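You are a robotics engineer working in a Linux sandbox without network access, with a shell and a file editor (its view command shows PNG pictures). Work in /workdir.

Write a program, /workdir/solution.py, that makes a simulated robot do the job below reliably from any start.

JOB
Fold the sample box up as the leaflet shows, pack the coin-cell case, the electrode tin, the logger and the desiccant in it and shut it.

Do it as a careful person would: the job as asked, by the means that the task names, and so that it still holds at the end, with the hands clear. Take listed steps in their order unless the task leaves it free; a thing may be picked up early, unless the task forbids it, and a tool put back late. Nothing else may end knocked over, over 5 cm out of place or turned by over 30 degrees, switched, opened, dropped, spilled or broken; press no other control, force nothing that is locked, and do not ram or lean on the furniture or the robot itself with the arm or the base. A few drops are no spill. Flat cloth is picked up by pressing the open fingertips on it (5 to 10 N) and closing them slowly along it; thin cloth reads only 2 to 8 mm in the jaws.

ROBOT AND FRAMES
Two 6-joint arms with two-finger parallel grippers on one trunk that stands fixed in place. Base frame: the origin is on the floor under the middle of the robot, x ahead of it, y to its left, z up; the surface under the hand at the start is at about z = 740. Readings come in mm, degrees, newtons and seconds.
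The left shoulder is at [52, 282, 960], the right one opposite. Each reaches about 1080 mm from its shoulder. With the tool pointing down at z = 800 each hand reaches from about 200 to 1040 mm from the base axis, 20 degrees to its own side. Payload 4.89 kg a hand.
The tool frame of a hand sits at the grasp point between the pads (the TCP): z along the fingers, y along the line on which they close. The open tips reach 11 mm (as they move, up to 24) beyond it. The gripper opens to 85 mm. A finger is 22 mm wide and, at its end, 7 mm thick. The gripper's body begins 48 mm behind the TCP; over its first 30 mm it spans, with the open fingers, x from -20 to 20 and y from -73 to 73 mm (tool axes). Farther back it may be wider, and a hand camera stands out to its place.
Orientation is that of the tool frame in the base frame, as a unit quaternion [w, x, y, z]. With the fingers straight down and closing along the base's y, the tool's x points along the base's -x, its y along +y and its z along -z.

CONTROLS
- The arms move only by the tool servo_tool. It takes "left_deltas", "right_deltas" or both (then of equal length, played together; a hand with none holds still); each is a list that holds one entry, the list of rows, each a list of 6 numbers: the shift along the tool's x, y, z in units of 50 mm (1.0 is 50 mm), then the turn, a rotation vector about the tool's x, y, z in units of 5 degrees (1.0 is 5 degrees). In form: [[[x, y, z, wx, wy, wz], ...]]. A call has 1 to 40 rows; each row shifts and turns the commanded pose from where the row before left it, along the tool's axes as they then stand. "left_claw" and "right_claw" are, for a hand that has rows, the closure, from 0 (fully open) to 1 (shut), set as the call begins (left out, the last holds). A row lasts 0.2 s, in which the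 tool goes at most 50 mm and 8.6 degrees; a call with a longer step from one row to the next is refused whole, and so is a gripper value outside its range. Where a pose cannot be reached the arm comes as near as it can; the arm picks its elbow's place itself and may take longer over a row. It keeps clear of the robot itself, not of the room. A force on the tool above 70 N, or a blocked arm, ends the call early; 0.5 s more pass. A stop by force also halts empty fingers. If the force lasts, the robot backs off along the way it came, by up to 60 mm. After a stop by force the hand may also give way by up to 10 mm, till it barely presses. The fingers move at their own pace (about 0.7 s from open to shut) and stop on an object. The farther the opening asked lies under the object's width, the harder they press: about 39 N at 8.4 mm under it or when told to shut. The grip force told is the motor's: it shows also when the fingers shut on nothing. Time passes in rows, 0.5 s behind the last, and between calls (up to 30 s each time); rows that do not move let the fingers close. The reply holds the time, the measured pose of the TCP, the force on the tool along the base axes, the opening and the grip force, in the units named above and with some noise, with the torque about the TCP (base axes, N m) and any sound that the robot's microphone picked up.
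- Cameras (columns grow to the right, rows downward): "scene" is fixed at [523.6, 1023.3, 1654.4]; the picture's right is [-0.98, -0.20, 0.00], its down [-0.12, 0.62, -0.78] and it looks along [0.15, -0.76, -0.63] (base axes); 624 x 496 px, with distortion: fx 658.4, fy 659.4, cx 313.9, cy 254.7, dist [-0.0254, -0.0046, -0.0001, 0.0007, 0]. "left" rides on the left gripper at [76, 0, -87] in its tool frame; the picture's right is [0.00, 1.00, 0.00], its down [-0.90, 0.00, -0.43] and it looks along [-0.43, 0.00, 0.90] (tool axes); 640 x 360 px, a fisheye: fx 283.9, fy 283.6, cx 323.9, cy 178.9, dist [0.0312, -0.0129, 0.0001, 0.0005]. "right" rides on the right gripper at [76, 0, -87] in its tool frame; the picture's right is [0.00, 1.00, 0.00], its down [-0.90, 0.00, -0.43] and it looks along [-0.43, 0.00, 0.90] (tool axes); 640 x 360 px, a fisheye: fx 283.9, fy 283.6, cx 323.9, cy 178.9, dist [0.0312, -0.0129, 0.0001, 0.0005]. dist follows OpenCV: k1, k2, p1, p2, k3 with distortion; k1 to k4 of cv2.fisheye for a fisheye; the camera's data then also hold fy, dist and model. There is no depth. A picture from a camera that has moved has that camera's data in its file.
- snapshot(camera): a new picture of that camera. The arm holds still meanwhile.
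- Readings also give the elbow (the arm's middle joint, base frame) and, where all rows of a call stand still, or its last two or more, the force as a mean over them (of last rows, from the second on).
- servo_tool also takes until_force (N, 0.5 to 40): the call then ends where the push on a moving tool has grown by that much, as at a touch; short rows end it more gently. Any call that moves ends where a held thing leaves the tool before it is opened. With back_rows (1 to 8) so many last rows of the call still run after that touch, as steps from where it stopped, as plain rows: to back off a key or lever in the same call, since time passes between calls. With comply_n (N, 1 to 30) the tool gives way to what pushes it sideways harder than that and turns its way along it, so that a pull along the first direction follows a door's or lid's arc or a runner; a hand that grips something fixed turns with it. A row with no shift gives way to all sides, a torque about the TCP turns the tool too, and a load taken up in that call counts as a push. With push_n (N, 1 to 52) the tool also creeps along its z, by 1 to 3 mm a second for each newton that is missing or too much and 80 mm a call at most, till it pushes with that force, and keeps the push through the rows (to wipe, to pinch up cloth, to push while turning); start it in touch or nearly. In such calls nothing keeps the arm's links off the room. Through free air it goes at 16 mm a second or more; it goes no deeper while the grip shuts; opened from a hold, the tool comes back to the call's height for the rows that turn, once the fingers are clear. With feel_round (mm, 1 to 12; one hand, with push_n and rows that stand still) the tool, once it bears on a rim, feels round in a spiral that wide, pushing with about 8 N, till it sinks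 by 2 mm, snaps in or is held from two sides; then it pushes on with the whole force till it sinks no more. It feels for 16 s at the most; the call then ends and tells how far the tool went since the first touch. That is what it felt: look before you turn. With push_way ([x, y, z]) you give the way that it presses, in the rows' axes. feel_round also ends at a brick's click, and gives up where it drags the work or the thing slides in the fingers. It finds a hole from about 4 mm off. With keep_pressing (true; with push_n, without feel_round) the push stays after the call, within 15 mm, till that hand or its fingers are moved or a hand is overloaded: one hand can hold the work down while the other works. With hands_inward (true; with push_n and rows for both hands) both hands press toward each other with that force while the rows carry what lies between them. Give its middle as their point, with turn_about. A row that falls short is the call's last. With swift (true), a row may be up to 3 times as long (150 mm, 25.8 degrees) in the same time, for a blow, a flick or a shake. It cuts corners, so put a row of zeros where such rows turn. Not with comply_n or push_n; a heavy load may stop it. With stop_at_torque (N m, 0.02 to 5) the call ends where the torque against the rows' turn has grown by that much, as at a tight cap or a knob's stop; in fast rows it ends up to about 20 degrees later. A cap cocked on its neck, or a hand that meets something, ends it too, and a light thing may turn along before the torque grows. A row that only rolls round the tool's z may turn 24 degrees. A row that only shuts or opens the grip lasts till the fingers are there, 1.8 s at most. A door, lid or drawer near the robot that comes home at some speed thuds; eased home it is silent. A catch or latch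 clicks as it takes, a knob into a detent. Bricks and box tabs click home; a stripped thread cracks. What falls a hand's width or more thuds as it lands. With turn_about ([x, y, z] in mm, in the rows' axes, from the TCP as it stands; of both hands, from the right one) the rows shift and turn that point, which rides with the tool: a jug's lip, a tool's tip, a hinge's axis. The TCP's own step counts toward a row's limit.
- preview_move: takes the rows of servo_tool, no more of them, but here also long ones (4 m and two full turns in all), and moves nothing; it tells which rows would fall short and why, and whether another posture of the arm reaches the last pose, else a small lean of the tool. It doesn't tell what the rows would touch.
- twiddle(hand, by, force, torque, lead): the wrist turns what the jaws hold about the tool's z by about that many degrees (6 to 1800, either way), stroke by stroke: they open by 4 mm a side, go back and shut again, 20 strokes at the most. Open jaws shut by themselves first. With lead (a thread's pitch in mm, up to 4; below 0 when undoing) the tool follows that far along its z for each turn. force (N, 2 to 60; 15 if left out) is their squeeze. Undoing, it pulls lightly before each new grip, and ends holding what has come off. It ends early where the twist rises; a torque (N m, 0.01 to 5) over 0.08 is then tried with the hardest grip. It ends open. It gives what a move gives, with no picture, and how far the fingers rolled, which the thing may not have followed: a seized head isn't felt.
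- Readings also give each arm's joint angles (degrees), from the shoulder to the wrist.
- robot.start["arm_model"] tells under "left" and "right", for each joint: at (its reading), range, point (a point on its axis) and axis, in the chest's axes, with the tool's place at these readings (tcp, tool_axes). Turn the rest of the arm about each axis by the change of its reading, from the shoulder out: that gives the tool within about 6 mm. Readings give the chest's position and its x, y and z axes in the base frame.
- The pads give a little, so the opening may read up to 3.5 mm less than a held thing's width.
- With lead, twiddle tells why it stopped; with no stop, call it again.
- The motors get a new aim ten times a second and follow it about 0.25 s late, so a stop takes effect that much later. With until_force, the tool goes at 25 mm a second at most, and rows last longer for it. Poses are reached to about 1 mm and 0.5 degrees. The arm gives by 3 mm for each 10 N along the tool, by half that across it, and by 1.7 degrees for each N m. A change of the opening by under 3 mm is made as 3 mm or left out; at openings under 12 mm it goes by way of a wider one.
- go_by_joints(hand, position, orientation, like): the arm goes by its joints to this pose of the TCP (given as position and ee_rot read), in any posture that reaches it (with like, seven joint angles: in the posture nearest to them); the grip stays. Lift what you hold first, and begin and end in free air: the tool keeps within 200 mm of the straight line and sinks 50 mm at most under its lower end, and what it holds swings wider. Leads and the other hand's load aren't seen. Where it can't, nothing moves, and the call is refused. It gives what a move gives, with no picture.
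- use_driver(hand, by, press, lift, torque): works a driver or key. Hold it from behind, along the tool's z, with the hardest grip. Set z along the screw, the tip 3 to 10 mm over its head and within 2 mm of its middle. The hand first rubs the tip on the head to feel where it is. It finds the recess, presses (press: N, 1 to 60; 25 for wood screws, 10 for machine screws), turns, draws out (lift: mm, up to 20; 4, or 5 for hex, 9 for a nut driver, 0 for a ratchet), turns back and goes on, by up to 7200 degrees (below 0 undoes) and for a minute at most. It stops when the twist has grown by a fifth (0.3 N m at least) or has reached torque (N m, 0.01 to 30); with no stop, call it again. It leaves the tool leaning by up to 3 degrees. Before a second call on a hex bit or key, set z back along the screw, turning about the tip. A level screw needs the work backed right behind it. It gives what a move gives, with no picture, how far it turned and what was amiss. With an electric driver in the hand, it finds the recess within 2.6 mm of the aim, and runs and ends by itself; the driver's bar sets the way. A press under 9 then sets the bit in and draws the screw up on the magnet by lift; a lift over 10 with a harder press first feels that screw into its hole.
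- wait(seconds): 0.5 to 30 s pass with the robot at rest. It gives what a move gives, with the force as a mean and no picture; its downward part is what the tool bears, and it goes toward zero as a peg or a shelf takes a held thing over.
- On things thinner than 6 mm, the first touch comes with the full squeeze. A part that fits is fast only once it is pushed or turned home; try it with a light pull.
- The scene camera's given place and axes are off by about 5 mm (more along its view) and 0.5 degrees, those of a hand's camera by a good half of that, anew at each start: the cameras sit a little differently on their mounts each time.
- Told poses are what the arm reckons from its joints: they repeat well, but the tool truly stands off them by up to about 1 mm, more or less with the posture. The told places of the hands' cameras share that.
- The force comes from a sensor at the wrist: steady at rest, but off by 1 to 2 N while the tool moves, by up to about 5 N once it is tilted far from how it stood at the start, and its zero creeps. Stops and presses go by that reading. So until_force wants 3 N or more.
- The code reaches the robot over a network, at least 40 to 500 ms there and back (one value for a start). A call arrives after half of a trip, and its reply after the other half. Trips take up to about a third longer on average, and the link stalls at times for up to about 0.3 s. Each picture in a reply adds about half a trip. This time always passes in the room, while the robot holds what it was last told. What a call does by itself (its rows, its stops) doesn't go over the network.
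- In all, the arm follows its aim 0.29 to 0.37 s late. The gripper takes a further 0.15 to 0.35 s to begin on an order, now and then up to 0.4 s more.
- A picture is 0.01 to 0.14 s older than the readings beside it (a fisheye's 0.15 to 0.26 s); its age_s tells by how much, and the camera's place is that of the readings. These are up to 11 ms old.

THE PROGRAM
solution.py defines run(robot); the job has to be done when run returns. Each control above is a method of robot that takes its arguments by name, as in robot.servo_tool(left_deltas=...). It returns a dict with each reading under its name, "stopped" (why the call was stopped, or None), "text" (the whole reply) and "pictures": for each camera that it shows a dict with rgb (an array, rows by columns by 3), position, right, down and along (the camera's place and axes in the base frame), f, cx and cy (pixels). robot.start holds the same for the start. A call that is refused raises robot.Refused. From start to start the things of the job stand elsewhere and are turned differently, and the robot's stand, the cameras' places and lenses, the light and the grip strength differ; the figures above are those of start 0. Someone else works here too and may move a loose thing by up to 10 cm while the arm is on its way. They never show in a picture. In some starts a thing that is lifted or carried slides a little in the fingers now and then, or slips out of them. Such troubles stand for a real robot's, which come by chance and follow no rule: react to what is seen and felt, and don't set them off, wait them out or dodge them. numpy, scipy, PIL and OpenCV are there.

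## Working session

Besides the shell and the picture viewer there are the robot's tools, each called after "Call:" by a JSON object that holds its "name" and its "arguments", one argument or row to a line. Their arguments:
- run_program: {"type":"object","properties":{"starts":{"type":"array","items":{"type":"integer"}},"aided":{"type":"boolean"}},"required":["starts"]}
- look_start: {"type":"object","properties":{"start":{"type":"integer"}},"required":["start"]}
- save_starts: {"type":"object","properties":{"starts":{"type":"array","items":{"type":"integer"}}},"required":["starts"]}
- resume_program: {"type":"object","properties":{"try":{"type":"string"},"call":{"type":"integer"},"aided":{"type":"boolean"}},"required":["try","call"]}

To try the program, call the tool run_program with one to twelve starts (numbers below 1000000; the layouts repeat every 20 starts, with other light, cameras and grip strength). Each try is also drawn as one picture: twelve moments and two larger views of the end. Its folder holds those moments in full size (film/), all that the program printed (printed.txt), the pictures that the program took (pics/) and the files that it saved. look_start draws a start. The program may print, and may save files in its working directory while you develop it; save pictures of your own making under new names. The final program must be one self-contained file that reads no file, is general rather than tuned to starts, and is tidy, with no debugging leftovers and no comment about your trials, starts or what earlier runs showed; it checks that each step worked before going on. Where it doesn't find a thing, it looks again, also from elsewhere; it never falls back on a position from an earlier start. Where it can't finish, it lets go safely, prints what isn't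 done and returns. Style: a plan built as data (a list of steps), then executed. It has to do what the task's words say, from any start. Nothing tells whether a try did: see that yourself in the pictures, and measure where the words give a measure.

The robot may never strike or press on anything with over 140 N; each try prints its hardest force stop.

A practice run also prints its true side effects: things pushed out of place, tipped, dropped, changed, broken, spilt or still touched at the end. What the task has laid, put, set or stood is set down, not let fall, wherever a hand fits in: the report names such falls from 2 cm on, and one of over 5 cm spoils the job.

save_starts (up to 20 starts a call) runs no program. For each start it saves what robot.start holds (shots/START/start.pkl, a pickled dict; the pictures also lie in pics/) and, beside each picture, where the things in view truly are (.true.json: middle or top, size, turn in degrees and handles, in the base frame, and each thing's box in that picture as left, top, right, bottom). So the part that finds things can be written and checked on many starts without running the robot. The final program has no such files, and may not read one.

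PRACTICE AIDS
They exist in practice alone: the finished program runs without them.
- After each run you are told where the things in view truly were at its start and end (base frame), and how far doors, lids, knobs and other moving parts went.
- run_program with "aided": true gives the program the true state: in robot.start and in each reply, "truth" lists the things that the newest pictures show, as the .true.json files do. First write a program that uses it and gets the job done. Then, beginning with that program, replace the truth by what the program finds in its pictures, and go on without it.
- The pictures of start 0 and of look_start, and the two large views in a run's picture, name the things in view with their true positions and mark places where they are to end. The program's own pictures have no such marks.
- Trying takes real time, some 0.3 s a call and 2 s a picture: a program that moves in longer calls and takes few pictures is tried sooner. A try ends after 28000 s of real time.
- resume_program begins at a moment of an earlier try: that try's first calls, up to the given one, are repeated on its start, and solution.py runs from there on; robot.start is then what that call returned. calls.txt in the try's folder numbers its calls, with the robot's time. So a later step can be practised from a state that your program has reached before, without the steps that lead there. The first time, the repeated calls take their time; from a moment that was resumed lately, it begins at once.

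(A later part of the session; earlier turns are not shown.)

View /workdir/pics/m0.png

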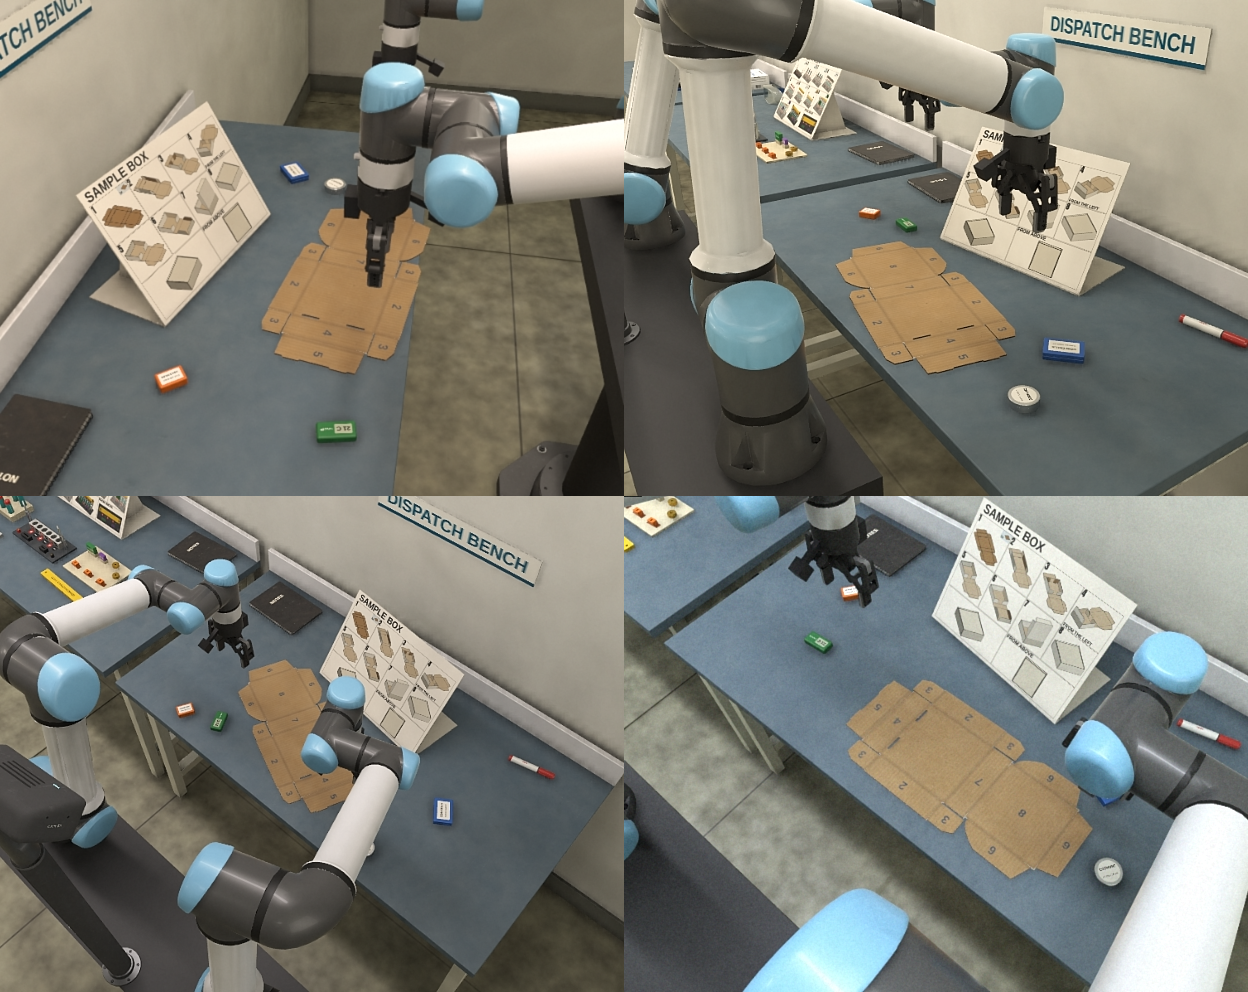

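View /workdir/pics/m4.png

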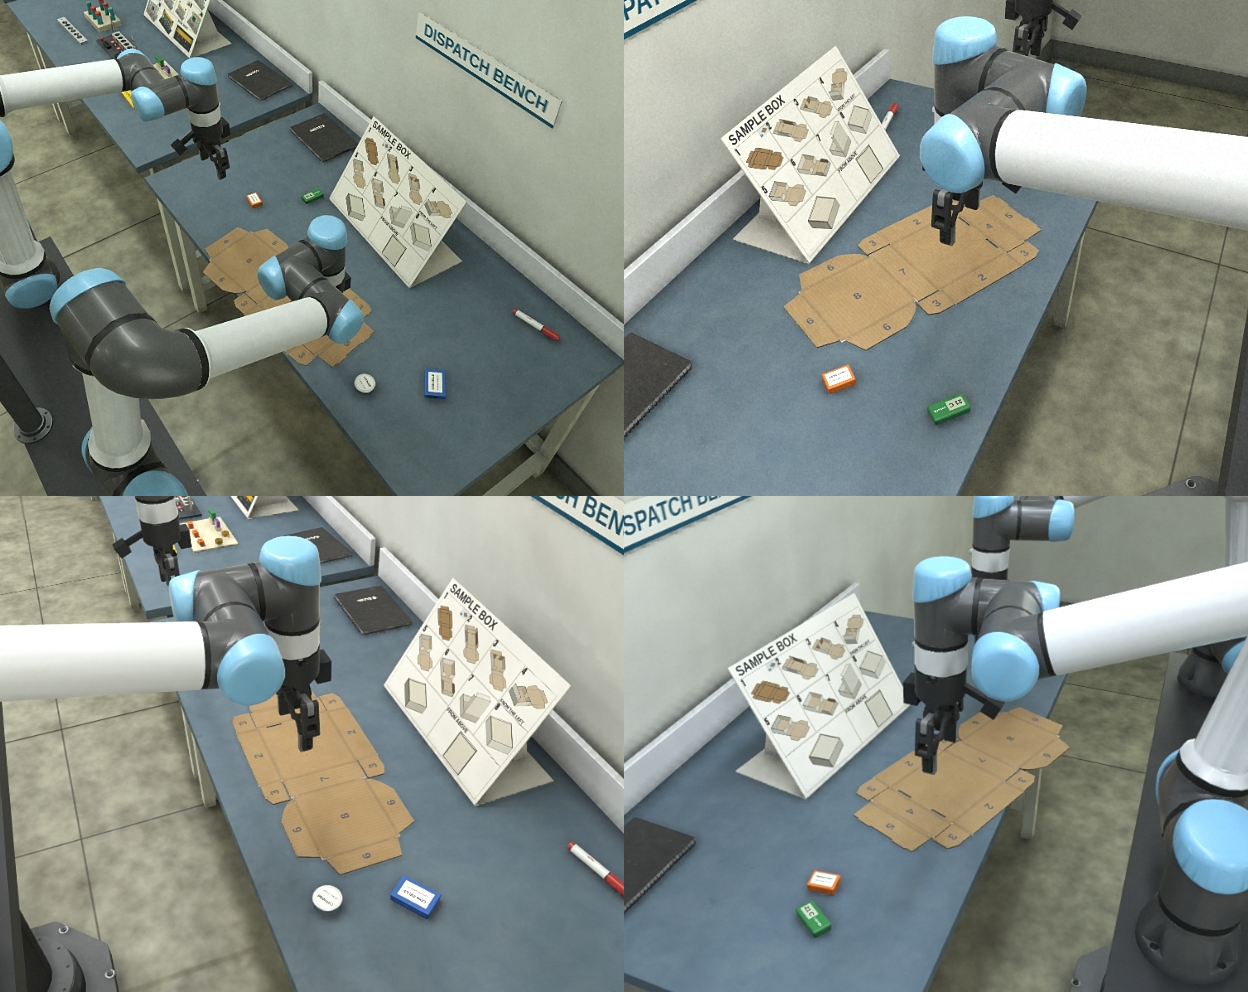

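View /workdir/pics/m8.png

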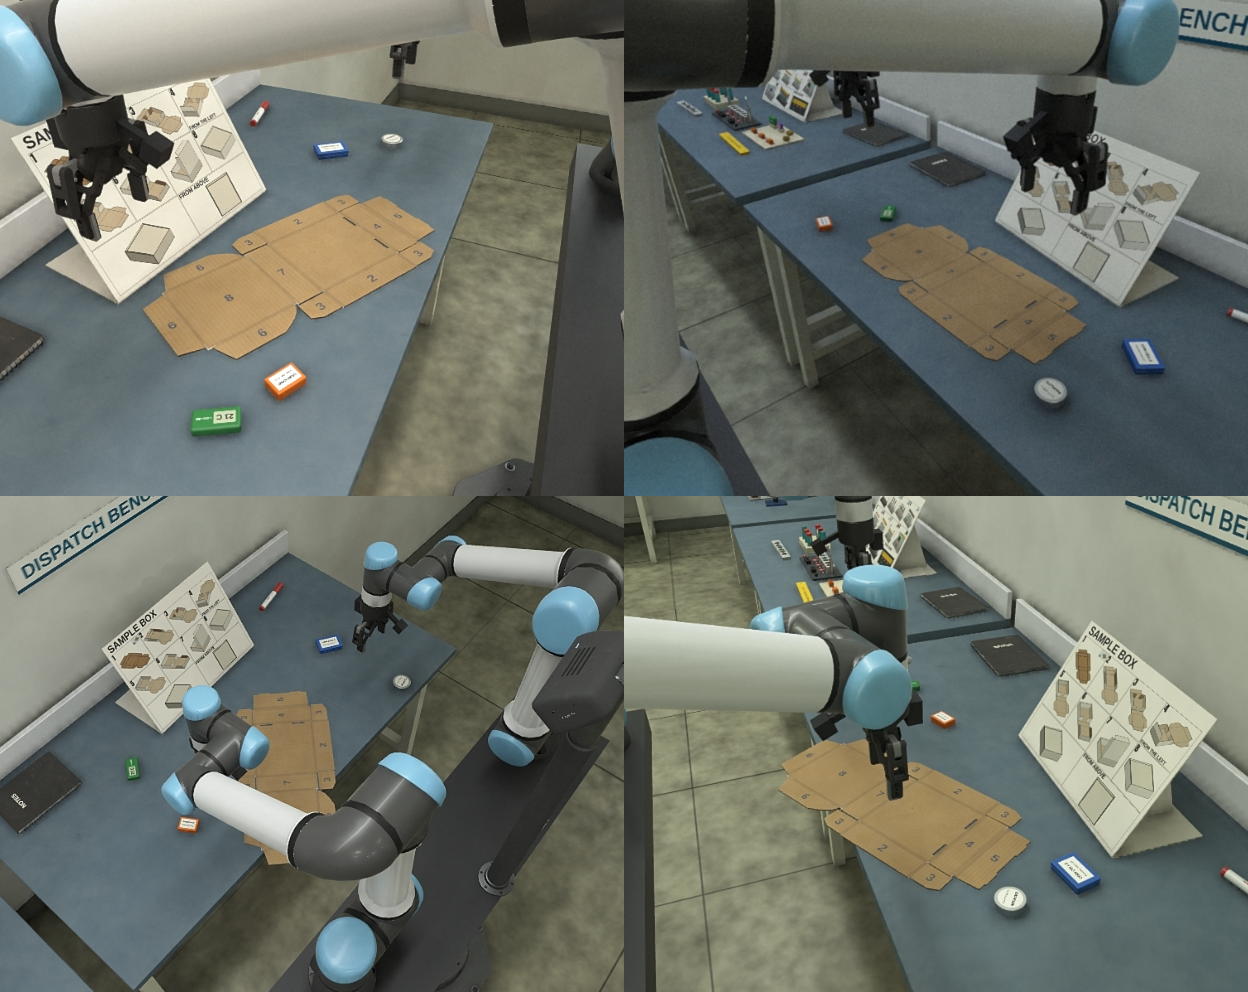

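```bash
cd /workdir; python3 -c "
import json,pickle
for s in range(20):
    d=pickle.load(open(f'shots/{s}/start.pkl','rb'))
    print(s,d['left_position'],d['right_position'],d['left_ee_rot'],d['chest position'],d['chest axes'][0],d['pictures']['scene']['position'],d['pictures']['scene']['f'],d['pictures']['left']['f'],d['pictures']['left']['rgb'].shape,d['pictures']['scene']['rgb'].shape)
seen={}
for s in range(20):
    for c in ['scene','left','right']:
        for t in json.load(open(f'shots/{s}/pics/000_{c}.true.json'))['things']:
            seen.setdefault(t['name'],(s,t))
for n in seen: print(seen[n])
"
```

```text
0 [578.6, 256.9, 1028.5] [608.5, -311.8, 1000.9] [0.0, -0.001, 1.0, -0.001] [0.1, 0.1, 960.1] [1.0, 0.0004, 0.0] [ 523.6 1023.3 1654.4] 658.4 283.9 (360, 640, 3) (496, 624, 3)
1 [639.6, 150.1, 1055.3] [556.1, -334.7, 1005.0] [0.0, 0.0, 1.0, 0.0] [0.0, 0.1, 959.9] [1.0, 0.0004, 0.0] [ -119.9 -1142.7  1438.3] 658.4 283.9 (360, 640, 3) (496, 624, 3)
2 [636.3, 340.8, 1018.2] [548.1, -116.4, 1033.3] [0.0, 0.0, 1.0, 0.0] [0.0, -0.1, 960.0] [1.0, 0.0, 0.0] [-111.9 -618.5 2335.7] 658.4 283.9 (360, 640, 3) (496, 624, 3)
3 [629.7, 258.6, 1039.6] [626.3, -286.5, 980.6] [0.001, 0.003, 1.0, 0.001] [-0.1, -0.1, 960.0] [1.0, 0.0, 0.0] [ 182.4 -308.  1704.8] 514.3 283.9 (360, 640, 3) (496, 624, 3)
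4 [573.9, 258.7, 1069.9] [573.1, -242.4, 974.3] [-0.001, 0.001, 1.0, 0.0] [-0.1, 0.0, 960.0] [1.0, 0.0, 0.0] [  40.8 -951.2 2199.7] 658.4 283.9 (360, 640, 3) (496, 624, 3)
5 [629.4, 173.0, 1039.1] [712.8, -371.5, 1036.5] [0.0, -0.001, 1.0, 0.0] [-0.1, -0.2, 960.1] [1.0, 0.0004, 0.0] [ 330.6  872.6 1670.8] 658.4 283.9 (360, 640, 3) (496, 624, 3)
6 [583.6, 213.6, 1042.4] [665.1, -308.3, 1054.0] [0.001, -0.001, 1.0, 0.001] [0.1, 0.1, 959.8] [1.0, 0.0004, 0.0] [  410.9 -1039.2  1731.8] 658.4 283.9 (360, 640, 3) (496, 624, 3)
7 [479.0, 363.3, 1007.2] [550.1, -110.2, 983.0] [0.0, 0.0, 1.0, 0.0] [-0.0, -0.0, 959.9] [1.0, 0.0, 0.0] [ 184.5 1148.  1605.9] 658.4 283.9 (360, 640, 3) (496, 624, 3)
8 [714.6, 310.9, 998.5] [531.3, -339.1, 993.8] [0.001, -0.001, 1.0, -0.001] [0.0, 0.2, 960.0] [1.0, 0.0004, 0.0] [ 277.7  736.2 1370.5] 548.4 283.9 (360, 640, 3) (496, 624, 3)
9 [645.9, 218.3, 1045.4] [634.8, -332.7, 1076.0] [0.0, 0.0, 1.0, 0.0] [-0.1, -0.0, 960.0] [1.0, 0.0004, 0.0] [ 104.2 -730.8 1402.1] 506.4 283.9 (360, 640, 3) (496, 624, 3)
10 [545.4, 286.6, 979.0] [525.3, -286.2, 983.7] [-0.001, 0.001, 1.0, 0.0] [-0.0, 0.0, 960.1] [1.0, 0.0004, 0.0] [-132.6  758.2 2294.1] 658.4 283.9 (360, 640, 3) (496, 624, 3)
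11 [663.4, 454.9, 1051.7] [540.9, -147.3, 998.8] [0.0, 0.0, 1.0, 0.0] [-0.0, 0.2, 960.0] [1.0, 0.0, 0.0] [ 348.  -899.3 1567.3] 658.4 283.9 (360, 640, 3) (496, 624, 3)
12 [612.7, 208.7, 1080.4] [705.4, -355.1, 984.4] [0.001, -0.001, 1.0, -0.001] [0.1, 0.1, 960.1] [1.0, 0.0004, 0.0] [-291.2  999.5 1863.5] 658.4 283.9 (360, 640, 3) (496, 624, 3)
13 [638.9, 377.0, 1038.7] [652.1, -207.7, 1063.3] [0.0, 0.0, 1.0, -0.001] [-0.0, -0.1, 959.9] [1.0, 0.0, 0.0] [ 191.9 -585.8 1367.2] 630.3 283.9 (360, 640, 3) (496, 624, 3)
14 [498.0, 363.7, 996.9] [643.3, -147.5, 1050.3] [0.001, 0.0, 1.0, 0.0] [0.1, 0.3, 960.0] [1.0, 0.0, 0.0] [ 391.8  788.7 1953.1] 594.6 283.9 (360, 640, 3) (496, 624, 3)
15 [510.8, 230.6, 1018.8] [652.8, -204.6, 1024.7] [0.0, 0.0, 1.0, 0.0] [-0.1, 0.1, 960.1] [1.0, 0.0, 0.0] [ 371.6 1340.  1973.8] 658.4 283.9 (360, 640, 3) (496, 624, 3)
16 [667.2, 389.3, 979.1] [525.2, -196.0, 1035.6] [0.0, 0.0, 1.0, 0.0] [0.0, -0.1, 960.1] [1.0, 0.0, 0.0] [ 371.1 -994.5 1729.5] 640.4 283.9 (360, 640, 3) (496, 624, 3)
17 [559.8, 370.5, 975.4] [631.4, -141.5, 1062.2] [0.001, 0.0, 1.0, 0.0] [-0.0, 0.1, 960.2] [1.0, 0.0, 0.0] [  76.1  396.8 1718.9] 524.0 283.9 (360, 640, 3) (496, 624, 3)
18 [616.5, 169.6, 1063.6] [613.6, -338.3, 1038.0] [0.0, -0.001, 1.0, 0.001] [0.0, 0.0, 960.1] [1.0, 0.0004, 0.0] [  250.5 -1321.2  2034.8] 658.4 283.9 (360, 640, 3) (496, 624, 3)
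19 [554.7, 285.4, 1030.1] [537.7, -251.7, 1014.2] [0.0, 0.0, 1.0, 0.0] [0.0, 0.1, 960.0] [1.0, 0.0, 0.0] [ 707.8  779.5 1507.6] 446.6 283.9 (360, 640, 3) (496, 624, 3)
(0, {'name': 'sample box', 'centre': [658.0, 31.0, 741.0], 'size': [168.0, 178.0, 3.0], 'yaw': 172.0, 'tilt': 0, 'foot_top_z': [740.0, 743.0], 'box': [291, 261, 395, 335]})
(0, {'name': 'coin-cell case', 'centre': [860.0, -405.0, 748.0], 'size': [75.0, 51.0, 17.0], 'yaw': -54.0, 'tilt': 0, 'foot_top_z': [740.0, 757.0], 'box': [280, 162, 309, 184]})
(0, {'name': 'sample box inside', 'top': [657.0, 29.0, 743.0], 'size': [141.0, 141.0], 'yaw': 172.0})
(0, {'name': 'electrode tin', 'centre': [745.0, -360.0, 749.0], 'size': [53.0, 53.0, 18.0], 'yaw': 150.0, 'tilt': 0, 'foot_top_z': [740.0, 758.0], 'box': [325, 178, 345, 195]})
(0, {'name': 'logger', 'centre': [619.0, 370.0, 748.0], 'size': [66.0, 34.0, 16.0], 'yaw': 14.0, 'tilt': 0, 'foot_top_z': [740.0, 756.0], 'box': [316, 421, 357, 443]})
(0, {'name': 'desiccant', 'centre': [927.0, 316.0, 748.0], 'size': [50.0, 36.0, 17.0], 'yaw': -140.0, 'tilt': 0, 'foot_top_z': [740.0, 757.0], 'box': [154, 366, 188, 393]})
(0, {'name': 'sample box lid flap', 'centre': [613.0, -295.0, 741.0], 'handles': [[611.0, -309.0, 741.0]], 'moves': 'turns', 'axis': [-0.99, 0.14, 0.0], 'pivot': [615.0, -274.0, 741.0], 'now': 0.0, 'shut_open': [90.0, 0.0], 'box': [398, 208, 413, 219]})
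(0, {'name': 'sample box lid', 'centre': [627.0, -191.0, 741.0], 'moves': 'turns', 'axis': [-0.99, 0.14, 0.0], 'pivot': [638.0, -108.0, 741.0], 'now': 0.0, 'shut_open': [90.0, 0.0], 'box': [329, 211, 415, 262]})
(0, {'name': 'sample box right lid wing', 'centre': [528.0, -181.0, 741.0], 'handles': [[511.0, -190.0, 741.0]], 'moves': 'turns', 'axis': [0.14, 0.99, 0.0], 'pivot': [548.0, -180.0, 741.0], 'now': 0.0, 'shut_open': [90.0, 0.0], 'box': [399, 221, 431, 261]})
(0, {'name': 'sample box left lid wing', 'centre': [725.0, -208.0, 741.0], 'handles': [[738.0, -222.0, 741.0]], 'moves': 'turns', 'axis': [-0.14, -0.99, 0.0], 'pivot': [706.0, -202.0, 741.0], 'now': 0.0, 'shut_open': [90.0, 0.0], 'box': [319, 209, 345, 246]})
(0, {'name': 'sample box right front ear', 'centre': [565.0, 160.0, 741.0], 'handles': [[572.0, 182.0, 741.0]], 'moves': 'turns', 'axis': [0.99, -0.14, 0.0], 'pivot': [560.0, 131.0, 741.0], 'now': -0.0, 'shut_open': [90.0, 0.0], 'box': [367, 334, 398, 361]})
(0, {'name': 'sample box inner wall', 'centre': [681.0, 202.0, 741.0], 'handles': [[684.0, 218.0, 741.0]], 'moves': 'turns', 'axis': [0.99, -0.14, 0.0], 'pivot': [678.0, 177.0, 741.0], 'now': -0.0, 'shut_open': [90.0, 0.0], 'box': [274, 335, 364, 374]})
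(0, {'name': 'sample box wall top', 'centre': [677.0, 173.0, 741.0], 'moves': 'turns', 'axis': [0.99, -0.14, 0.0], 'pivot': [677.0, 170.0, 741.0], 'now': -0.0, 'shut_open': [90.0, 0.0], 'box': [282, 333, 364, 355]})
(0, {'name': 'sample box front wall', 'centre': [673.0, 145.0, 741.0], 'moves': 'turns', 'axis': [0.99, -0.14, 0.0], 'pivot': [670.0, 119.0, 741.0], 'now': -0.0, 'shut_open': [90.0, 0.0], 'box': [282, 314, 373, 354]})
(0, {'name': 'sample box back wall', 'centre': [642.0, -83.0, 741.0], 'moves': 'turns', 'axis': [-0.99, 0.14, 0.0], 'pivot': [645.0, -57.0, 741.0], 'now': -0.0, 'shut_open': [90.0, 0.0], 'box': [320, 247, 400, 277]})
(0, {'name': 'sample box right side', 'centre': [549.0, 46.0, 741.0], 'moves': 'turns', 'axis': [0.14, 0.99, 0.0], 'pivot': [575.0, 43.0, 741.0], 'now': 0.0, 'shut_open': [90.0, 0.0], 'box': [374, 278, 418, 340]})
(1, {'name': 'sample box left front ear', 'centre': [356.0, -240.0, 741.0], 'handles': [[362.0, -264.0, 741.0]], 'moves': 'turns', 'axis': [-0.99, 0.17, 0.0], 'pivot': [360.0, -211.0, 741.0], 'now': -0.0, 'shut_open': [90.0, 0.0], 'box': [255, 343, 289, 365]})
(1, {'name': 'leaflet', 'centre': [840.0, -32.0, 873.0], 'size': [420.0, 193.0, 265.0], 'yaw': -77.0, 'tilt': 0, 'foot_top_z': [740.0, 1005.0], 'box': [316, 127, 507, 296]})
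(2, {'name': 'sample box left back ear', 'centre': [635.0, 259.0, 741.0], 'handles': [[653.0, 274.0, 741.0]], 'moves': 'turns', 'axis': [0.9, -0.43, 0.0], 'pivot': [622.0, 233.0, 741.0], 'now': 0.0, 'shut_open': [90.0, 0.0], 'box': [253, 226, 271, 246]})
(2, {'name': 'sample box left side', 'centre': [586.0, 155.0, 741.0], 'moves': 'turns', 'axis': [0.43, 0.9, 0.0], 'pivot': [609.0, 144.0, 741.0], 'now': 0.0, 'shut_open': [90.0, 0.0], 'box': [256, 241, 294, 292]})
(6, {'name': 'sample box right back ear', 'centre': [674.0, -151.0, 741.0], 'handles': [[678.0, -174.0, 741.0]], 'moves': 'turns', 'axis': [-1.0, 0.02, 0.0], 'pivot': [674.0, -123.0, 741.0], 'now': 0.0, 'shut_open': [90.0, 0.0], 'box': [260, 284, 290, 309]})
```

```bash
mkdir -p /workdir/dev && cd /workdir/dev && cat > lib0.py <<'EOF'
import numpy as np, cv2, pickle, json
from scipy.spatial.transform import Rotation as Rot

def unit(v):
    v=np.asarray(v,float); return v/np.linalg.norm(v)
def quat_mat(q):
    return Rot.from_quat([q[1],q[2],q[3],q[0]]).as_matrix()
def mat_quat(R):
    q=Rot.from_matrix(R).as_quat(); return [float(q[3]),float(q[0]),float(q[1]),float(q[2])]
def rot(axis,deg):
    return Rot.from_rotvec(unit(axis)*np.radians(deg)).as_matrix()
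DOWN=np.array([[-1.,0,0],[0,1,0],[0,0,-1]])
CAMP=np.array([76.,0,-87]); CAMZ=unit([-0.43,0,0.9028])

class Bot:
    def __init__(s,robot):
        s.r=robot; s.last=robot.start; s.n=0
        s.cmd={h:s.pose(h) for h in ('left','right')}
    def pose(s,h):
        return np.array(s.last[h+'_position'],float), quat_mat(s.last[h+'_ee_rot'])
    def rows(s,h,way,step=40,turn=8,start=None):
        p,R=start if start is not None else s.pose(h)
        out=[]
        for q,Q in way:
            q=np.array(q,float)
            rv=Rot.from_matrix(R.T@Q).as_rotvec()
            n=max(1,int(np.ceil(max(np.linalg.norm(q-p)/step,np.degrees(np.linalg.norm(rv))/turn)-1e-9)))
            d=(q-p)/n; dR=Rot.from_rotvec(rv/n).as_matrix()
            for i in range(n):
                out.append([float(x) for x in np.r_[R.T@d/50,np.degrees(rv/n)/5]])
                R=R@dR
            p,R=q,Q
        return out
    def go(s,h,way,step=40,turn=8,claw=None,**kw):
        rows=s.rows(h,way,step,turn)
        while rows:
            a={h+'_deltas':[rows[:40]]}
            if claw is not None: a[h+'_claw']=claw
            s.last=s.r.servo_tool(**a,**kw); rows=rows[40:]
            if s.last['stopped']: break
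        p,R=s.pose(h)
        print(h,'pos',p.round(1),'err',(p-way[-1][0]).round(1),'ang',np.degrees(np.linalg.norm(Rot.from_matrix(R.T@way[-1][1]).as_rotvec())).round(1),'F',s.last[h+'_contact_force'],'gap',s.last[h+'_finger_gap'],'t',s.last['time'],s.last['stopped'])
        return s.last
    def snap(s,c):
        r=s.r.snapshot(camera=c)
        return r['pictures'][c]

def look_pose(campos,along,yaxis):
    z=unit(along); y=unit(yaxis-np.dot(yaxis,z)*z); x=np.cross(y,z)
    C=np.c_[x,y,z]
    T=np.c_[np.cross([0,1,0],CAMZ),[0,1,0],CAMZ]
    R=C@T.T
    return np.array(campos)-R@CAMP,R
EOF
cat > t1.py <<'EOF'
def run(robot):
    b=Bot(robot)
    c=np.array([840.,-32,873]); yaw=np.radians(-77)
    u=np.array([np.cos(yaw),np.sin(yaw),0]); back=np.array([-u[1],u[0],0])
    n=unit(back*np.cos(np.radians(30))+np.array([0,0,-1])*np.sin(np.radians(30)))
    up=np.cross(u,n); up*=np.sign(up[2])
    c=c-back*15
    print(u,back,n,up)
    r=b.go('left',[(np.array([500,350,1100.]),DOWN)])
    print(r['text']); print(list(r.keys())); print(list(r['pictures'].keys()))
    p,R=look_pose(c-n*330+up*0,n,-u)
    b.go('right',[(p,R)])
    b.snap('right'); b.snap('scene')
    for du in (-110,110):
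        for dv in (50,-40):
            p,R=look_pose(c-n*190+up*dv+u*du,n,-u)
            b.go('right',[(p,R)])
            b.snap('right')
EOF
cat lib0.py t1.py > ../solution.py
```

```text
(no output)
```

Call:
{"name": "run_program", "arguments": {
  "starts": [1],
  "aided": true
}}

```text
start 1: the program ran to its end; ended at 13 s after 12 calls; force stops 0; side effects: none; picture: runs/002_start1/film.png
truly, at the start (base frame, mm): sample box middle [483.0, -145.0, 741.0], turned -10.0 degrees; coin-cell case middle [618.0, -404.0, 748.0], turned 136.0 degrees; sample box inside top [483.0, -144.0, 743.0], turned -10.0 degrees; electrode tin middle [465.0, -477.0, 749.0], turned -110.0 degrees; logger middle [663.0, 262.0, 748.0], turned 87.0 degrees; desiccant middle [617.0, 384.0, 748.0], turned 125.0 degrees; sample box right front ear middle [571.0, -277.0, 741.0], turned to -0.0 degrees (shut 90.0, open 0.0); sample box inner wall middle [454.0, -315.0, 741.0], turned to -0.0 degrees (shut 90.0, open 0.0); sample box wall top middle [459.0, -287.0, 741.0], turned to -0.0 degrees (shut 90.0, open 0.0); sample box front wall middle [463.0, -258.0, 741.0], turned to -0.0 degrees (shut 90.0, open 0.0); sample box right side middle [591.0, -164.0, 741.0], turned to 0.0 degrees (shut 90.0, open 0.0); sample box right lid wing middle [620.0, 62.0, 741.0], turned to 0.0 degrees (shut 90.0, open 0.0); sample box lid flap middle [540.0, 179.0, 741.0], turned to 0.0 degrees (shut 90.0, open 0.0); sample box lid middle [522.0, 76.0, 741.0], turned to 0.0 degrees (shut 90.0, open 0.0); sample box left front ear middle [356.0, -240.0, 741.0], turned to -0.0 degrees (shut 90.0, open 0.0); leaflet middle [840.0, -32.0, 873.0], turned -77.0 degrees
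truly, at the end (base frame, mm): sample box middle [483.0, -145.0, 741.0], turned -10.0 degrees; coin-cell case middle [618.0, -404.0, 748.0], turned 136.0 degrees; sample box inside top [483.0, -144.0, 743.0], turned -10.0 degrees; electrode tin middle [465.0, -477.0, 749.0], turned -110.0 degrees; logger middle [663.0, 262.0, 748.0], turned 87.0 degrees; desiccant middle [617.0, 384.0, 748.0], turned 125.0 degrees; leaflet middle [840.0, -32.0, 873.0], turned -77.0 degrees; sample box right side middle [591.0, -164.0, 741.0], turned to 0.0 degrees (shut 90.0, open 0.0); sample box right back ear middle [611.0, -51.0, 741.0], turned to 0.0 degrees (shut 90.0, open 0.0); sample box right front ear middle [571.0, -277.0, 741.0], turned to -0.0 degrees (shut 90.0, open 0.0); sample box right lid wing middle [620.0, 62.0, 741.0], turned to 0.0 degrees (shut 90.0, open 0.0); sample box back wall middle [503.0, -32.0, 741.0], turned to -0.0 degrees (shut 90.0, open 0.0); sample box front wall middle [463.0, -258.0, 741.0], turned to -0.0 degrees (shut 90.0, open 0.0); sample box wall top middle [459.0, -287.0, 741.0], turned to -0.0 degrees (shut 90.0, open 0.0); sample box lid middle [522.0, 76.0, 741.0], turned to 0.0 degrees (shut 90.0, open 0.0); sample box inner wall middle [454.0, -315.0, 741.0], turned to -0.0 degrees (shut 90.0, open 0.0)
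truly, parts that move: sample box right front ear turns from 90 (shut) to 0 (open) degrees: -0 at the start, -0 to -0 on the way, -0 at the end; sample box inner wall turns from 90 (shut) to 0 (open) degrees: -0 at the start, -0 to -0 on the way, -0 at the end; sample box wall top turns from 90 (shut) to 0 (open) degrees: -0 at the start, -0 to -0 on the way, -0 at the end; sample box front wall turns from 90 (shut) to 0 (open) degrees: -0 at the start, -0 to -0 on the way, -0 at the end; sample box right side turns from 90 (shut) to 0 (open) degrees: 0 at the start, 0 to 0 on the way, 0 at the end; sample box right lid wing turns from 90 (shut) to 0 (open) degrees: 0 at the start, 0 to 0 on the way, 0 at the end; sample box lid flap turns from 90 (shut) to 0 (open) degrees: 0 at the start, 0 to 0 on the way, 0 at the end; sample box lid turns from 90 (shut) to 0 (open) degrees: 0 at the start, 0 to 0 on the way, 0 at the end
[ 0.22495105 -0.97437006  0.        ] [0.97437006 0.22495105 0.        ] [ 0.84382923  0.19481333 -0.5       ] [0.48718503 0.11247553 0.8660254 ]
left pos [ 499.9  349.8 1099.4] err [-0.1 -0.2 -0.6] ang 0.3 F [0.2, -0.2, 0.5] gap 85.3 t 2.2 None
time: 2.2
left_position: [499.9, 349.8, 1099.4]
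left_ee_rot: [0.001, -0.001, 1.0, -0.002]
left_contact_force: [0.2, -0.2, 0.5]
left_torque: [0.04, 0.04, 0.02]
left_finger_gap: 85.3
left_grip_force: 0.1
left_joint angles: [-8.6, -8.9, 0.0, 104.6, 95.8, 89.8, -8.5]
left_elbow: [-3.9, 403.0, 1379.9]
right_position: [556.1, -334.6, 1005.0]
right_ee_rot: [0.0, 0.0, 1.0, 0.0]
right_contact_force: [0.4, -0.5, 0.2]
right_torque: [0.07, 0.03, 0.01]
right_finger_gap: 85.3
right_grip_force: 0.1
right_joint angles: [-5.7, 2.4, 0.0, 108.1, 110.6, 90.0, -5.7]
right_elbow: [79.1, -414.9, 1385.0]
left joints allow a turn about the tool's z of: [160.0, -180.0]
chest position: [-0.1, 0.1, 959.9]
chest axes: [[1.0, 0.0001, 0.0], [-0.0001, 1.0, 0.0], [0.0, 0.0, 1.0]]
['stopped', 'text', 'time', 'left_position', 'left_ee_rot', 'left_contact_force', 'left_torque', 'left_finger_gap', 'left_grip_force', 'left_joint angles', 'left_elbow', 'right_position', 'right_ee_rot', 'right_contact_force', 'right_torque', 'right_finger_gap', 'right_grip_force', 'right_joint angles', 'right_elbow', "left joints allow a turn about the tool's z of", 'chest position', 'chest axes', 'truth', 'pictures']
[]
right pos [ 655.4  -74.6 1009.6] err [-0.6 -0.1  0.2] ang 0.3 F [0.8, -1.0, 0.8] gap 85.3 t 4.4 None
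right pos [773.3  66.1 982.5] err [-0.4  0.5 -0.2] ang 0.2 F [0.6, -0.6, 1.4] gap 85.3 t 6.9 None
right pos [730.2  55.4 905.1] err [ 0.3 -0.1  0.3] ang 0.5 F [0.4, -0.8, 0.7] gap 85.3 t 8.7 None
right pos [ 822.5 -149.1  982.4] err [-0.7 -0.3 -0.3] ang 0.4 F [1.4, -0.5, 0.7] gap 85.3 t 11.0 None
right pos [ 779.4 -158.9  904.6] err [ 0.  -0.  -0.2] ang 0.5 F [0.7, -0.8, 1.1] gap 85.3 t 12.8 None
```

```bash
cd /workdir/runs/002_start1; ls -R . | head -60; cat calls.txt; python3 -c "
from PIL import Image
import glob
f=sorted(glob.glob('pics/*right.png'))
print(f)
W=Image.new('RGB',(1920,1080))
for i,k in enumerate(f[-4:]):
    W.paste(Image.open(k).resize((960,540),Image.LANCZOS),((i%2)*960,(i//2)*540))
W.save('/workdir/pics/leaf.png')
Image.open(f[-5]).resize((1920,1080),Image.LANCZOS).save('/workdir/pics/leaf0.png')
"
```

```text
.:
calls.txt
film
film.png
pics
printed.txt
solution.py

./film:
00_0s.png
01_0s.png
02_5s.png
03_5s.png
04_5s.png
05_5s.png
06_11s.png
07_11s.png
08_11s.png
09_11s.png
10_13s.png
11_13s.png

./pics:
000_left.json
000_left.png
000_right.json
000_right.png
000_scene.json
000_scene.png
003_right.json
003_right.png
004_scene.json
004_scene.png
006_right.json
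006_right.png
008_right.json
008_right.png
011_right.json
011_right.png
013_right.json
013_right.png
1 2.2 s servo_tool
2 4.4 s servo_tool
3 4.7 s snapshot
4 5.0 s snapshot
5 6.9 s servo_tool
6 7.1 s snapshot
7 8.7 s servo_tool
8 8.9 s snapshot
9 11.0 s servo_tool
10 11.2 s snapshot
11 12.8 s servo_tool
12 13.0 s snapshot
['pics/000_right.png', 'pics/003_right.png', 'pics/006_right.png', 'pics/008_right.png', 'pics/011_right.png', 'pics/013_right.png']
```

View /workdir/pics/leaf.png

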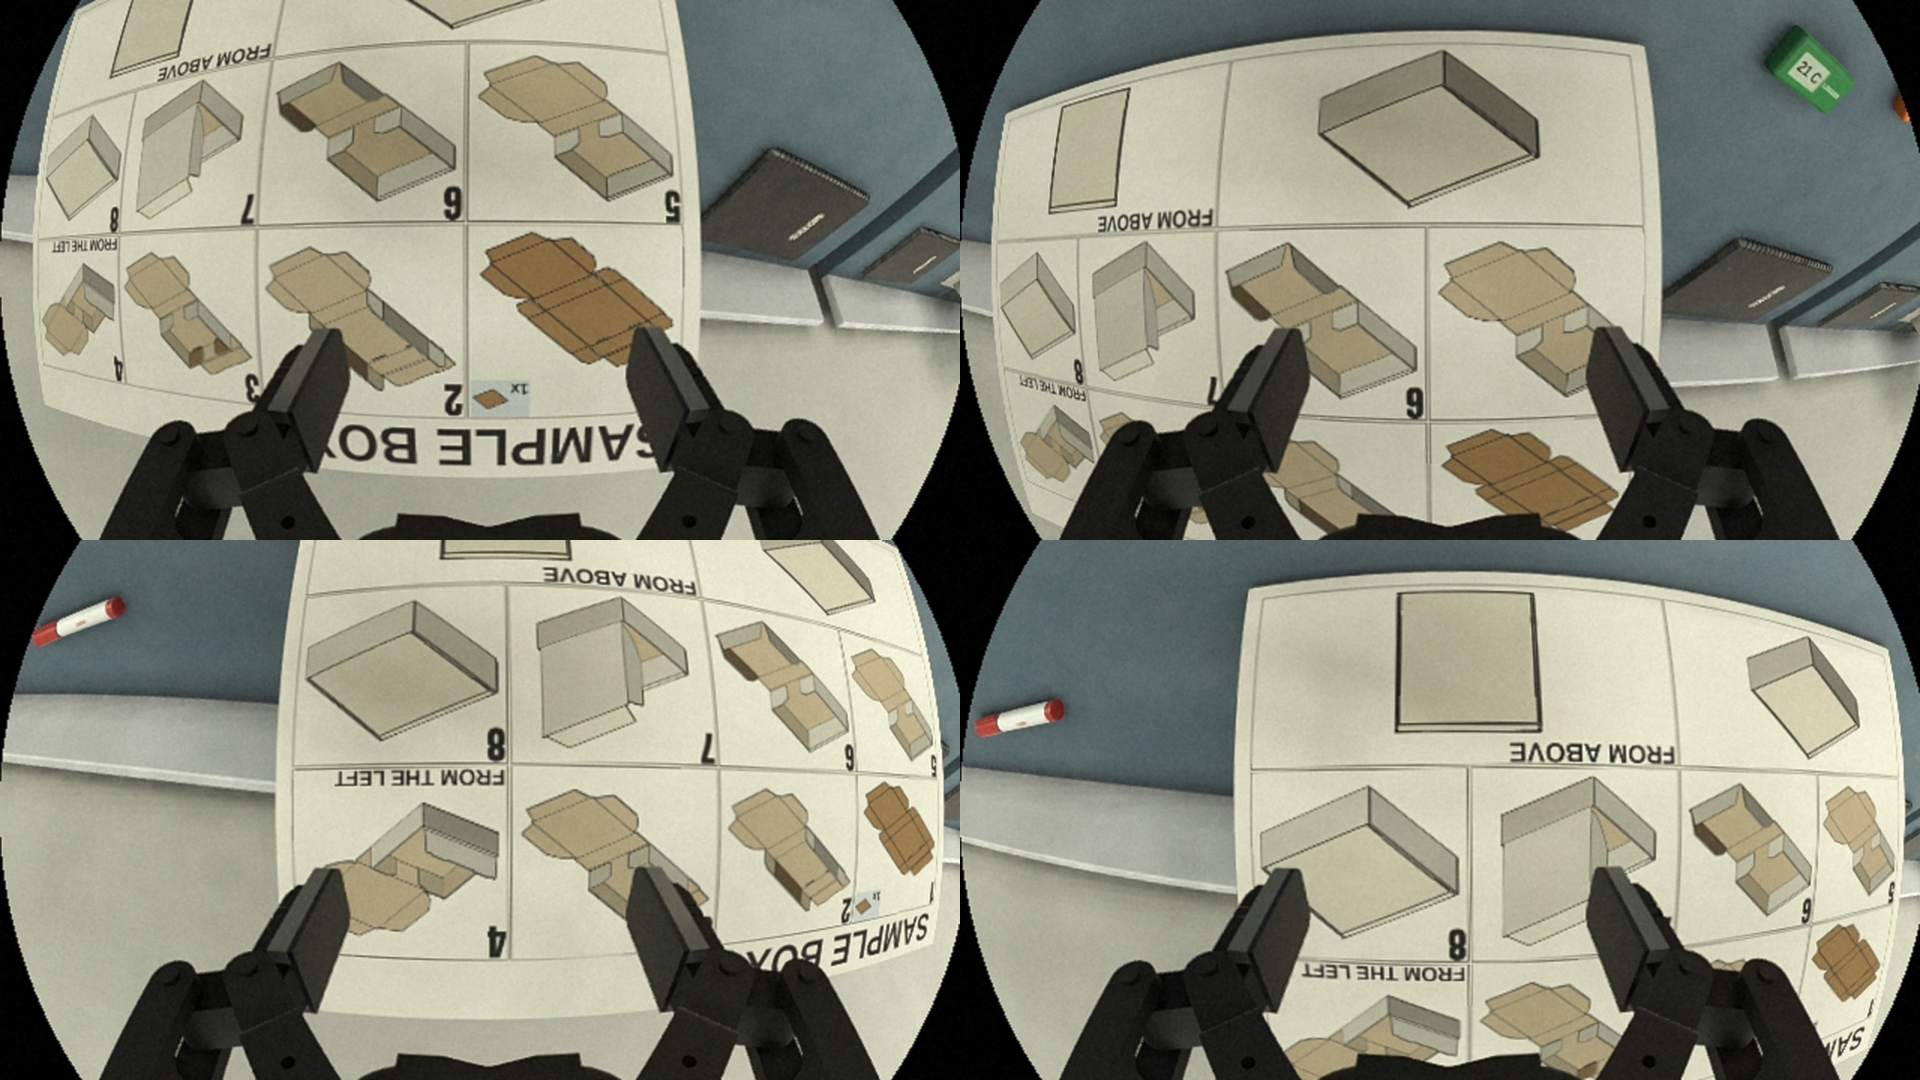

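```bash
cd /workdir/dev && cat > cam.py <<'EOF'
def project(pic,P):
    P=np.asarray(P,float); d=P-np.asarray(pic['position'])
    x,y,z=d@np.asarray(pic['right']),d@np.asarray(pic['down']),d@np.asarray(pic['along'])
    k=pic['dist']
    if pic['model']=='fisheye':
        r=np.hypot(x,y)+1e-9; th=np.arctan2(r,z); t2=th*th
        s=th*(1+t2*(k[0]+t2*(k[1]+t2*(k[2]+t2*k[3]))))/r
        a,b=x*s,y*s
        bad=th>1.25
    else:
        bad=z<1; z=np.maximum(z,1); a,b=x/z,y/z; r2=a*a+b*b
        bad=bad|(r2>1.2)
        s=1+r2*(k[0]+r2*(k[1]+r2*k[4]))
        a,b=a*s+2*k[2]*a*b+k[3]*(r2+2*a*a), b*s+k[2]*(r2+2*b*b)+2*k[3]*a*b
    uv=np.stack([pic['f']*a+pic['cx'],pic['fy']*b+pic['cy']],-1)
    uv[bad]=-100
    return uv
def rectify(pic,o,u,v,ur,vr,res=0.5,interp=cv2.INTER_CUBIC):
    U,V=np.meshgrid(np.arange(ur[0],ur[1],res),np.arange(vr[0],vr[1],res))
    P=np.asarray(o)+U[...,None]*np.asarray(u)+V[...,None]*np.asarray(v)
    uv=project(pic,P).astype(np.float32)
    return cv2.remap(np.ascontiguousarray(pic['rgb']),uv[...,0],uv[...,1],interp)
def loadpic(path):
    from PIL import Image
    p=json.load(open(path[:-4]+'.json')); p['rgb']=np.array(Image.open(path).convert('RGB')); return p
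EOF
cat > t1.py <<'EOF'
def run(robot):
    b=Bot(robot)
    c=np.array([840.,-32,873]); yaw=np.radians(-77)
    u=np.array([np.cos(yaw),np.sin(yaw),0]); back=np.array([-u[1],u[0],0])
    n=unit(back*np.cos(np.radians(30))+np.array([0,0,-1])*np.sin(np.radians(30)))
    up=np.cross(u,n); up*=np.sign(up[2])
    c=c-back*15
    r=b.go('left',[(np.array([450,400,1100.]),DOWN)])
    for du in (-140,-50,50,140):
        p,R=look_pose(c-n*165+up*105+u*du,n,-u)
        b.go('right',[(p,R)])
        b.snap('right')
    o=np.array([483.,-145,741]); y=np.radians(-10)
    ex=np.array([np.cos(y),np.sin(y),0]); ey=np.array([-np.sin(y),np.cos(y),0])
    p,R=look_pose(o+ex*40+ey*75+[0,0,330],[0,0,-1],ey)
    b.go('right',[(p,R)]); b.snap('right')
    for dy in (-120,70,260):
        for dx in (-40,120):
            p,R=look_pose(o+ex*dx+ey*dy+[0,0,170],[0,0,-1],ey)
            b.go('right',[(p,R)]); b.snap('right')
EOF
cat lib0.py t1.py > ../solution.py
```

```text
(no output)
```

Call:
{"name": "run_program", "arguments": {
  "starts": [1],
  "aided": true
}}

```text
start 1: the program ran to its end; ended at 31 s after 23 calls; force stops 0; side effects: none; picture: runs/003_start1/film.png
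truly, at the start (base frame, mm): sample box middle [483.0, -145.0, 741.0], turned -10.0 degrees; coin-cell case middle [618.0, -404.0, 748.0], turned 136.0 degrees; sample box inside top [483.0, -144.0, 743.0], turned -10.0 degrees; electrode tin middle [465.0, -477.0, 749.0], turned -110.0 degrees; logger middle [663.0, 262.0, 748.0], turned 87.0 degrees; desiccant middle [617.0, 384.0, 748.0], turned 125.0 degrees; sample box right front ear middle [571.0, -277.0, 741.0], turned to -0.0 degrees (shut 90.0, open 0.0); sample box inner wall middle [454.0, -315.0, 741.0], turned to -0.0 degrees (shut 90.0, open 0.0); sample box wall top middle [459.0, -287.0, 741.0], turned to -0.0 degrees (shut 90.0, open 0.0); sample box front wall middle [463.0, -258.0, 741.0], turned to -0.0 degrees (shut 90.0, open 0.0); sample box right side middle [591.0, -164.0, 741.0], turned to 0.0 degrees (shut 90.0, open 0.0); sample box right lid wing middle [620.0, 62.0, 741.0], turned to 0.0 degrees (shut 90.0, open 0.0); sample box lid flap middle [540.0, 179.0, 741.0], turned to 0.0 degrees (shut 90.0, open 0.0); sample box lid middle [522.0, 76.0, 741.0], turned to 0.0 degrees (shut 90.0, open 0.0); sample box left front ear middle [356.0, -240.0, 741.0], turned to -0.0 degrees (shut 90.0, open 0.0); leaflet middle [840.0, -32.0, 873.0], turned -77.0 degrees
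truly, at the end (base frame, mm): sample box middle [483.0, -145.0, 741.0], turned -10.0 degrees; coin-cell case middle [618.0, -404.0, 748.0], turned 136.0 degrees; sample box inside top [483.0, -144.0, 743.0], turned -10.0 degrees; electrode tin middle [465.0, -477.0, 749.0], turned -110.0 degrees; logger middle [663.0, 262.0, 748.0], turned 87.0 degrees; desiccant middle [617.0, 384.0, 748.0], turned 125.0 degrees; sample box right lid wing middle [620.0, 62.0, 741.0], turned to 0.0 degrees (shut 90.0, open 0.0); sample box right back ear middle [611.0, -51.0, 741.0], turned to 0.0 degrees (shut 90.0, open 0.0); sample box lid middle [522.0, 76.0, 741.0], turned to 0.0 degrees (shut 90.0, open 0.0); sample box lid flap middle [540.0, 179.0, 741.0], turned to 0.0 degrees (shut 90.0, open 0.0); leaflet middle [840.0, -32.0, 873.0], turned -77.0 degrees; sample box back wall middle [503.0, -32.0, 741.0], turned to -0.0 degrees (shut 90.0, open 0.0); sample box left lid wing middle [424.0, 96.0, 741.0], turned to 0.0 degrees (shut 90.0, open 0.0); sample box right side middle [591.0, -164.0, 741.0], turned to 0.0 degrees (shut 90.0, open 0.0); sample box left back ear middle [395.0, -14.0, 741.0], turned to 0.0 degrees (shut 90.0, open 0.0); sample box left side middle [375.0, -126.0, 741.0], turned to 0.0 degrees (shut 90.0, open 0.0)
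truly, parts that move: sample box right front ear turns from 90 (shut) to 0 (open) degrees: -0 at the start, -0 to -0 on the way, -0 at the end; sample box inner wall turns from 90 (shut) to 0 (open) degrees: -0 at the start, -0 to -0 on the way, -0 at the end; sample box wall top turns from 90 (shut) to 0 (open) degrees: -0 at the start, -0 to -0 on the way, -0 at the end; sample box front wall turns from 90 (shut) to 0 (open) degrees: -0 at the start, -0 to -0 on the way, -0 at the end; sample box right side turns from 90 (shut) to 0 (open) degrees: 0 at the start, 0 to 0 on the way, 0 at the end; sample box right lid wing turns from 90 (shut) to 0 (open) degrees: 0 at the start, 0 to 0 on the way, 0 at the end; sample box lid flap turns from 90 (shut) to 0 (open) degrees: 0 at the start, 0 to 0 on the way, 0 at the end; sample box lid turns from 90 (shut) to 0 (open) degrees: 0 at the start, 0 to 0 on the way, 0 at the end
left pos [ 449.6  399.1 1099.4] err [-0.4 -0.9 -0.6] ang 0.3 F [0.4, -0.4, 0.4] gap 85.3 t 2.4 None
right pos [ 816.5  104.  1017.9] err [ 1.6 -1.9  0.1] ang 0.2 F [0.3, -1.3, 0.9] gap 85.3 t 6.8 None
right pos [ 835.5   18.8 1017.3] err [ 0.4  0.6 -0.5] ang 0.0 F [0.8, -0.4, 0.6] gap 85.3 t 8.5 None
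right pos [ 857.3  -78.7 1018.4] err [-0.3  0.5  0.6] ang 0.0 F [0.3, -0.4, 0.3] gap 85.3 t 11.2 None
right pos [ 877.7 -166.8 1018. ] err [-0.2  0.1  0.2] ang 0.2 F [1.7, -0.9, 0.5] gap 85.3 t 12.9 None
right pos [565.7 -83.3 959.8] err [-0.4  0.2  0. ] ang 0.3 F [-0.7, -0.1, -1.4] gap 85.3 t 16.0 None
right pos [ 452.8 -262.7  800.5] err [-0.7 -1.1  0.7] ang 0.1 F [-0.8, -0.5, -1.5] gap 85.3 t 18.6 None
right pos [ 611.1 -288.6  798.8] err [ 0.   0.8 -1. ] ang 0.3 F [-1.1, -0.2, -2.1] gap 85.3 t 20.7 None
right pos [485.3 -75.7 799.6] err [-1.2 -1.2 -0.2] ang 0.2 F [-0.4, -0.8, -1.1] gap 85.3 t 23.3 None
right pos [ 644.8 -100.9  800.9] err [0.7 1.4 1.1] ang 0.4 F [-1.5, -0.2, -1.0] gap 85.3 t 25.4 None
right pos [518.5 111.7 798.8] err [-1.  -0.9 -1. ] ang 0.5 F [-0.7, 0.3, -1.0] gap 85.3 t 28.0 None
right pos [677.   85.4 800.5] err [-0.1  0.6  0.7] ang 0.3 F [-0.7, 0.3, -1.3] gap 85.3 t 30.1 None
```

```bash
cd /workdir/dev; cat lib0.py cam.py > L.py; python3 -c "
from L import *
import glob
from PIL import Image
f=sorted(glob.glob('../runs/003_start1/pics/*right.png'))
print(f)
W=Image.new('RGB',(1600,1000))
for i,k in enumerate(f[1:5]):
    W.paste(Image.open(k).crop((164,0,484,200)).rotate(180).resize((800,500),Image.LANCZOS),((i%2)*800,(i//2)*500))
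W.save('/workdir/pics/leaf.png')
o=np.array([483.,-145,743]); y=np.radians(-10)
ex=np.array([np.cos(y),np.sin(y),0]); ey=np.array([-np.sin(y),np.cos(y),0])
def grid(im,ur,vr,res):
    im=im.copy()
    for x in range(int(np.ceil(ur[0]/50))*50,ur[1],50):
        c=int((x-ur[0])/res); cv2.line(im,(c,0),(c,12),(255,255,0),1); cv2.putText(im,str(x),(c+2,24),0,0.45,(255,255,0),1)
    for x in range(int(np.ceil(vr[0]/50))*50,vr[1],50):
        c=int((x-vr[0])/res); cv2.line(im,(0,c),(12,c),(255,255,0),1); cv2.putText(im,str(x),(14,c+4),0,0.45,(255,255,0),1)
    return im
ur=(-230,380); vr=(-160,160)
im=rectify(loadpic(f[5]),o,ey,ex,ur,vr,0.4); Image.fromarray(grid(im,ur,vr,0.4)).save('../pics/blank0.png')
acc=0;w=0
U,V=np.meshgrid(np.arange(ur[0],ur[1],0.35),np.arange(vr[0],vr[1],0.35))
best=np.full(U.shape,1e9); out=np.zeros(U.shape+(3,),np.uint8)
for k in f[6:]:
    p=loadpic(k); im=rectify(p,o,ey,ex,ur,vr,0.35)
    P=o+U[...,None]*ey+V[...,None]*ex
    uv=project(p,P); d=np.hypot(uv[...,0]-324,uv[...,1]-120)+1000*(uv[...,1]>210)+1000*(uv[...,1]<0)
    m=d<best; best[m]=d[m]; out[m]=im[m]
Image.fromarray(grid(out,ur,vr,0.35)).save('../pics/blank1.png')
"
```

```text
['../runs/003_start1/pics/000_right.png', '../runs/003_start1/pics/004_right.png', '../runs/003_start1/pics/006_right.png', '../runs/003_start1/pics/008_right.png', '../runs/003_start1/pics/011_right.png', '../runs/003_start1/pics/013_right.png', '../runs/003_start1/pics/016_right.png', '../runs/003_start1/pics/018_right.png', '../runs/003_start1/pics/020_right.png', '../runs/003_start1/pics/023_right.png', '../runs/003_start1/pics/025_right.png', '../runs/003_start1/pics/027_right.png']
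```

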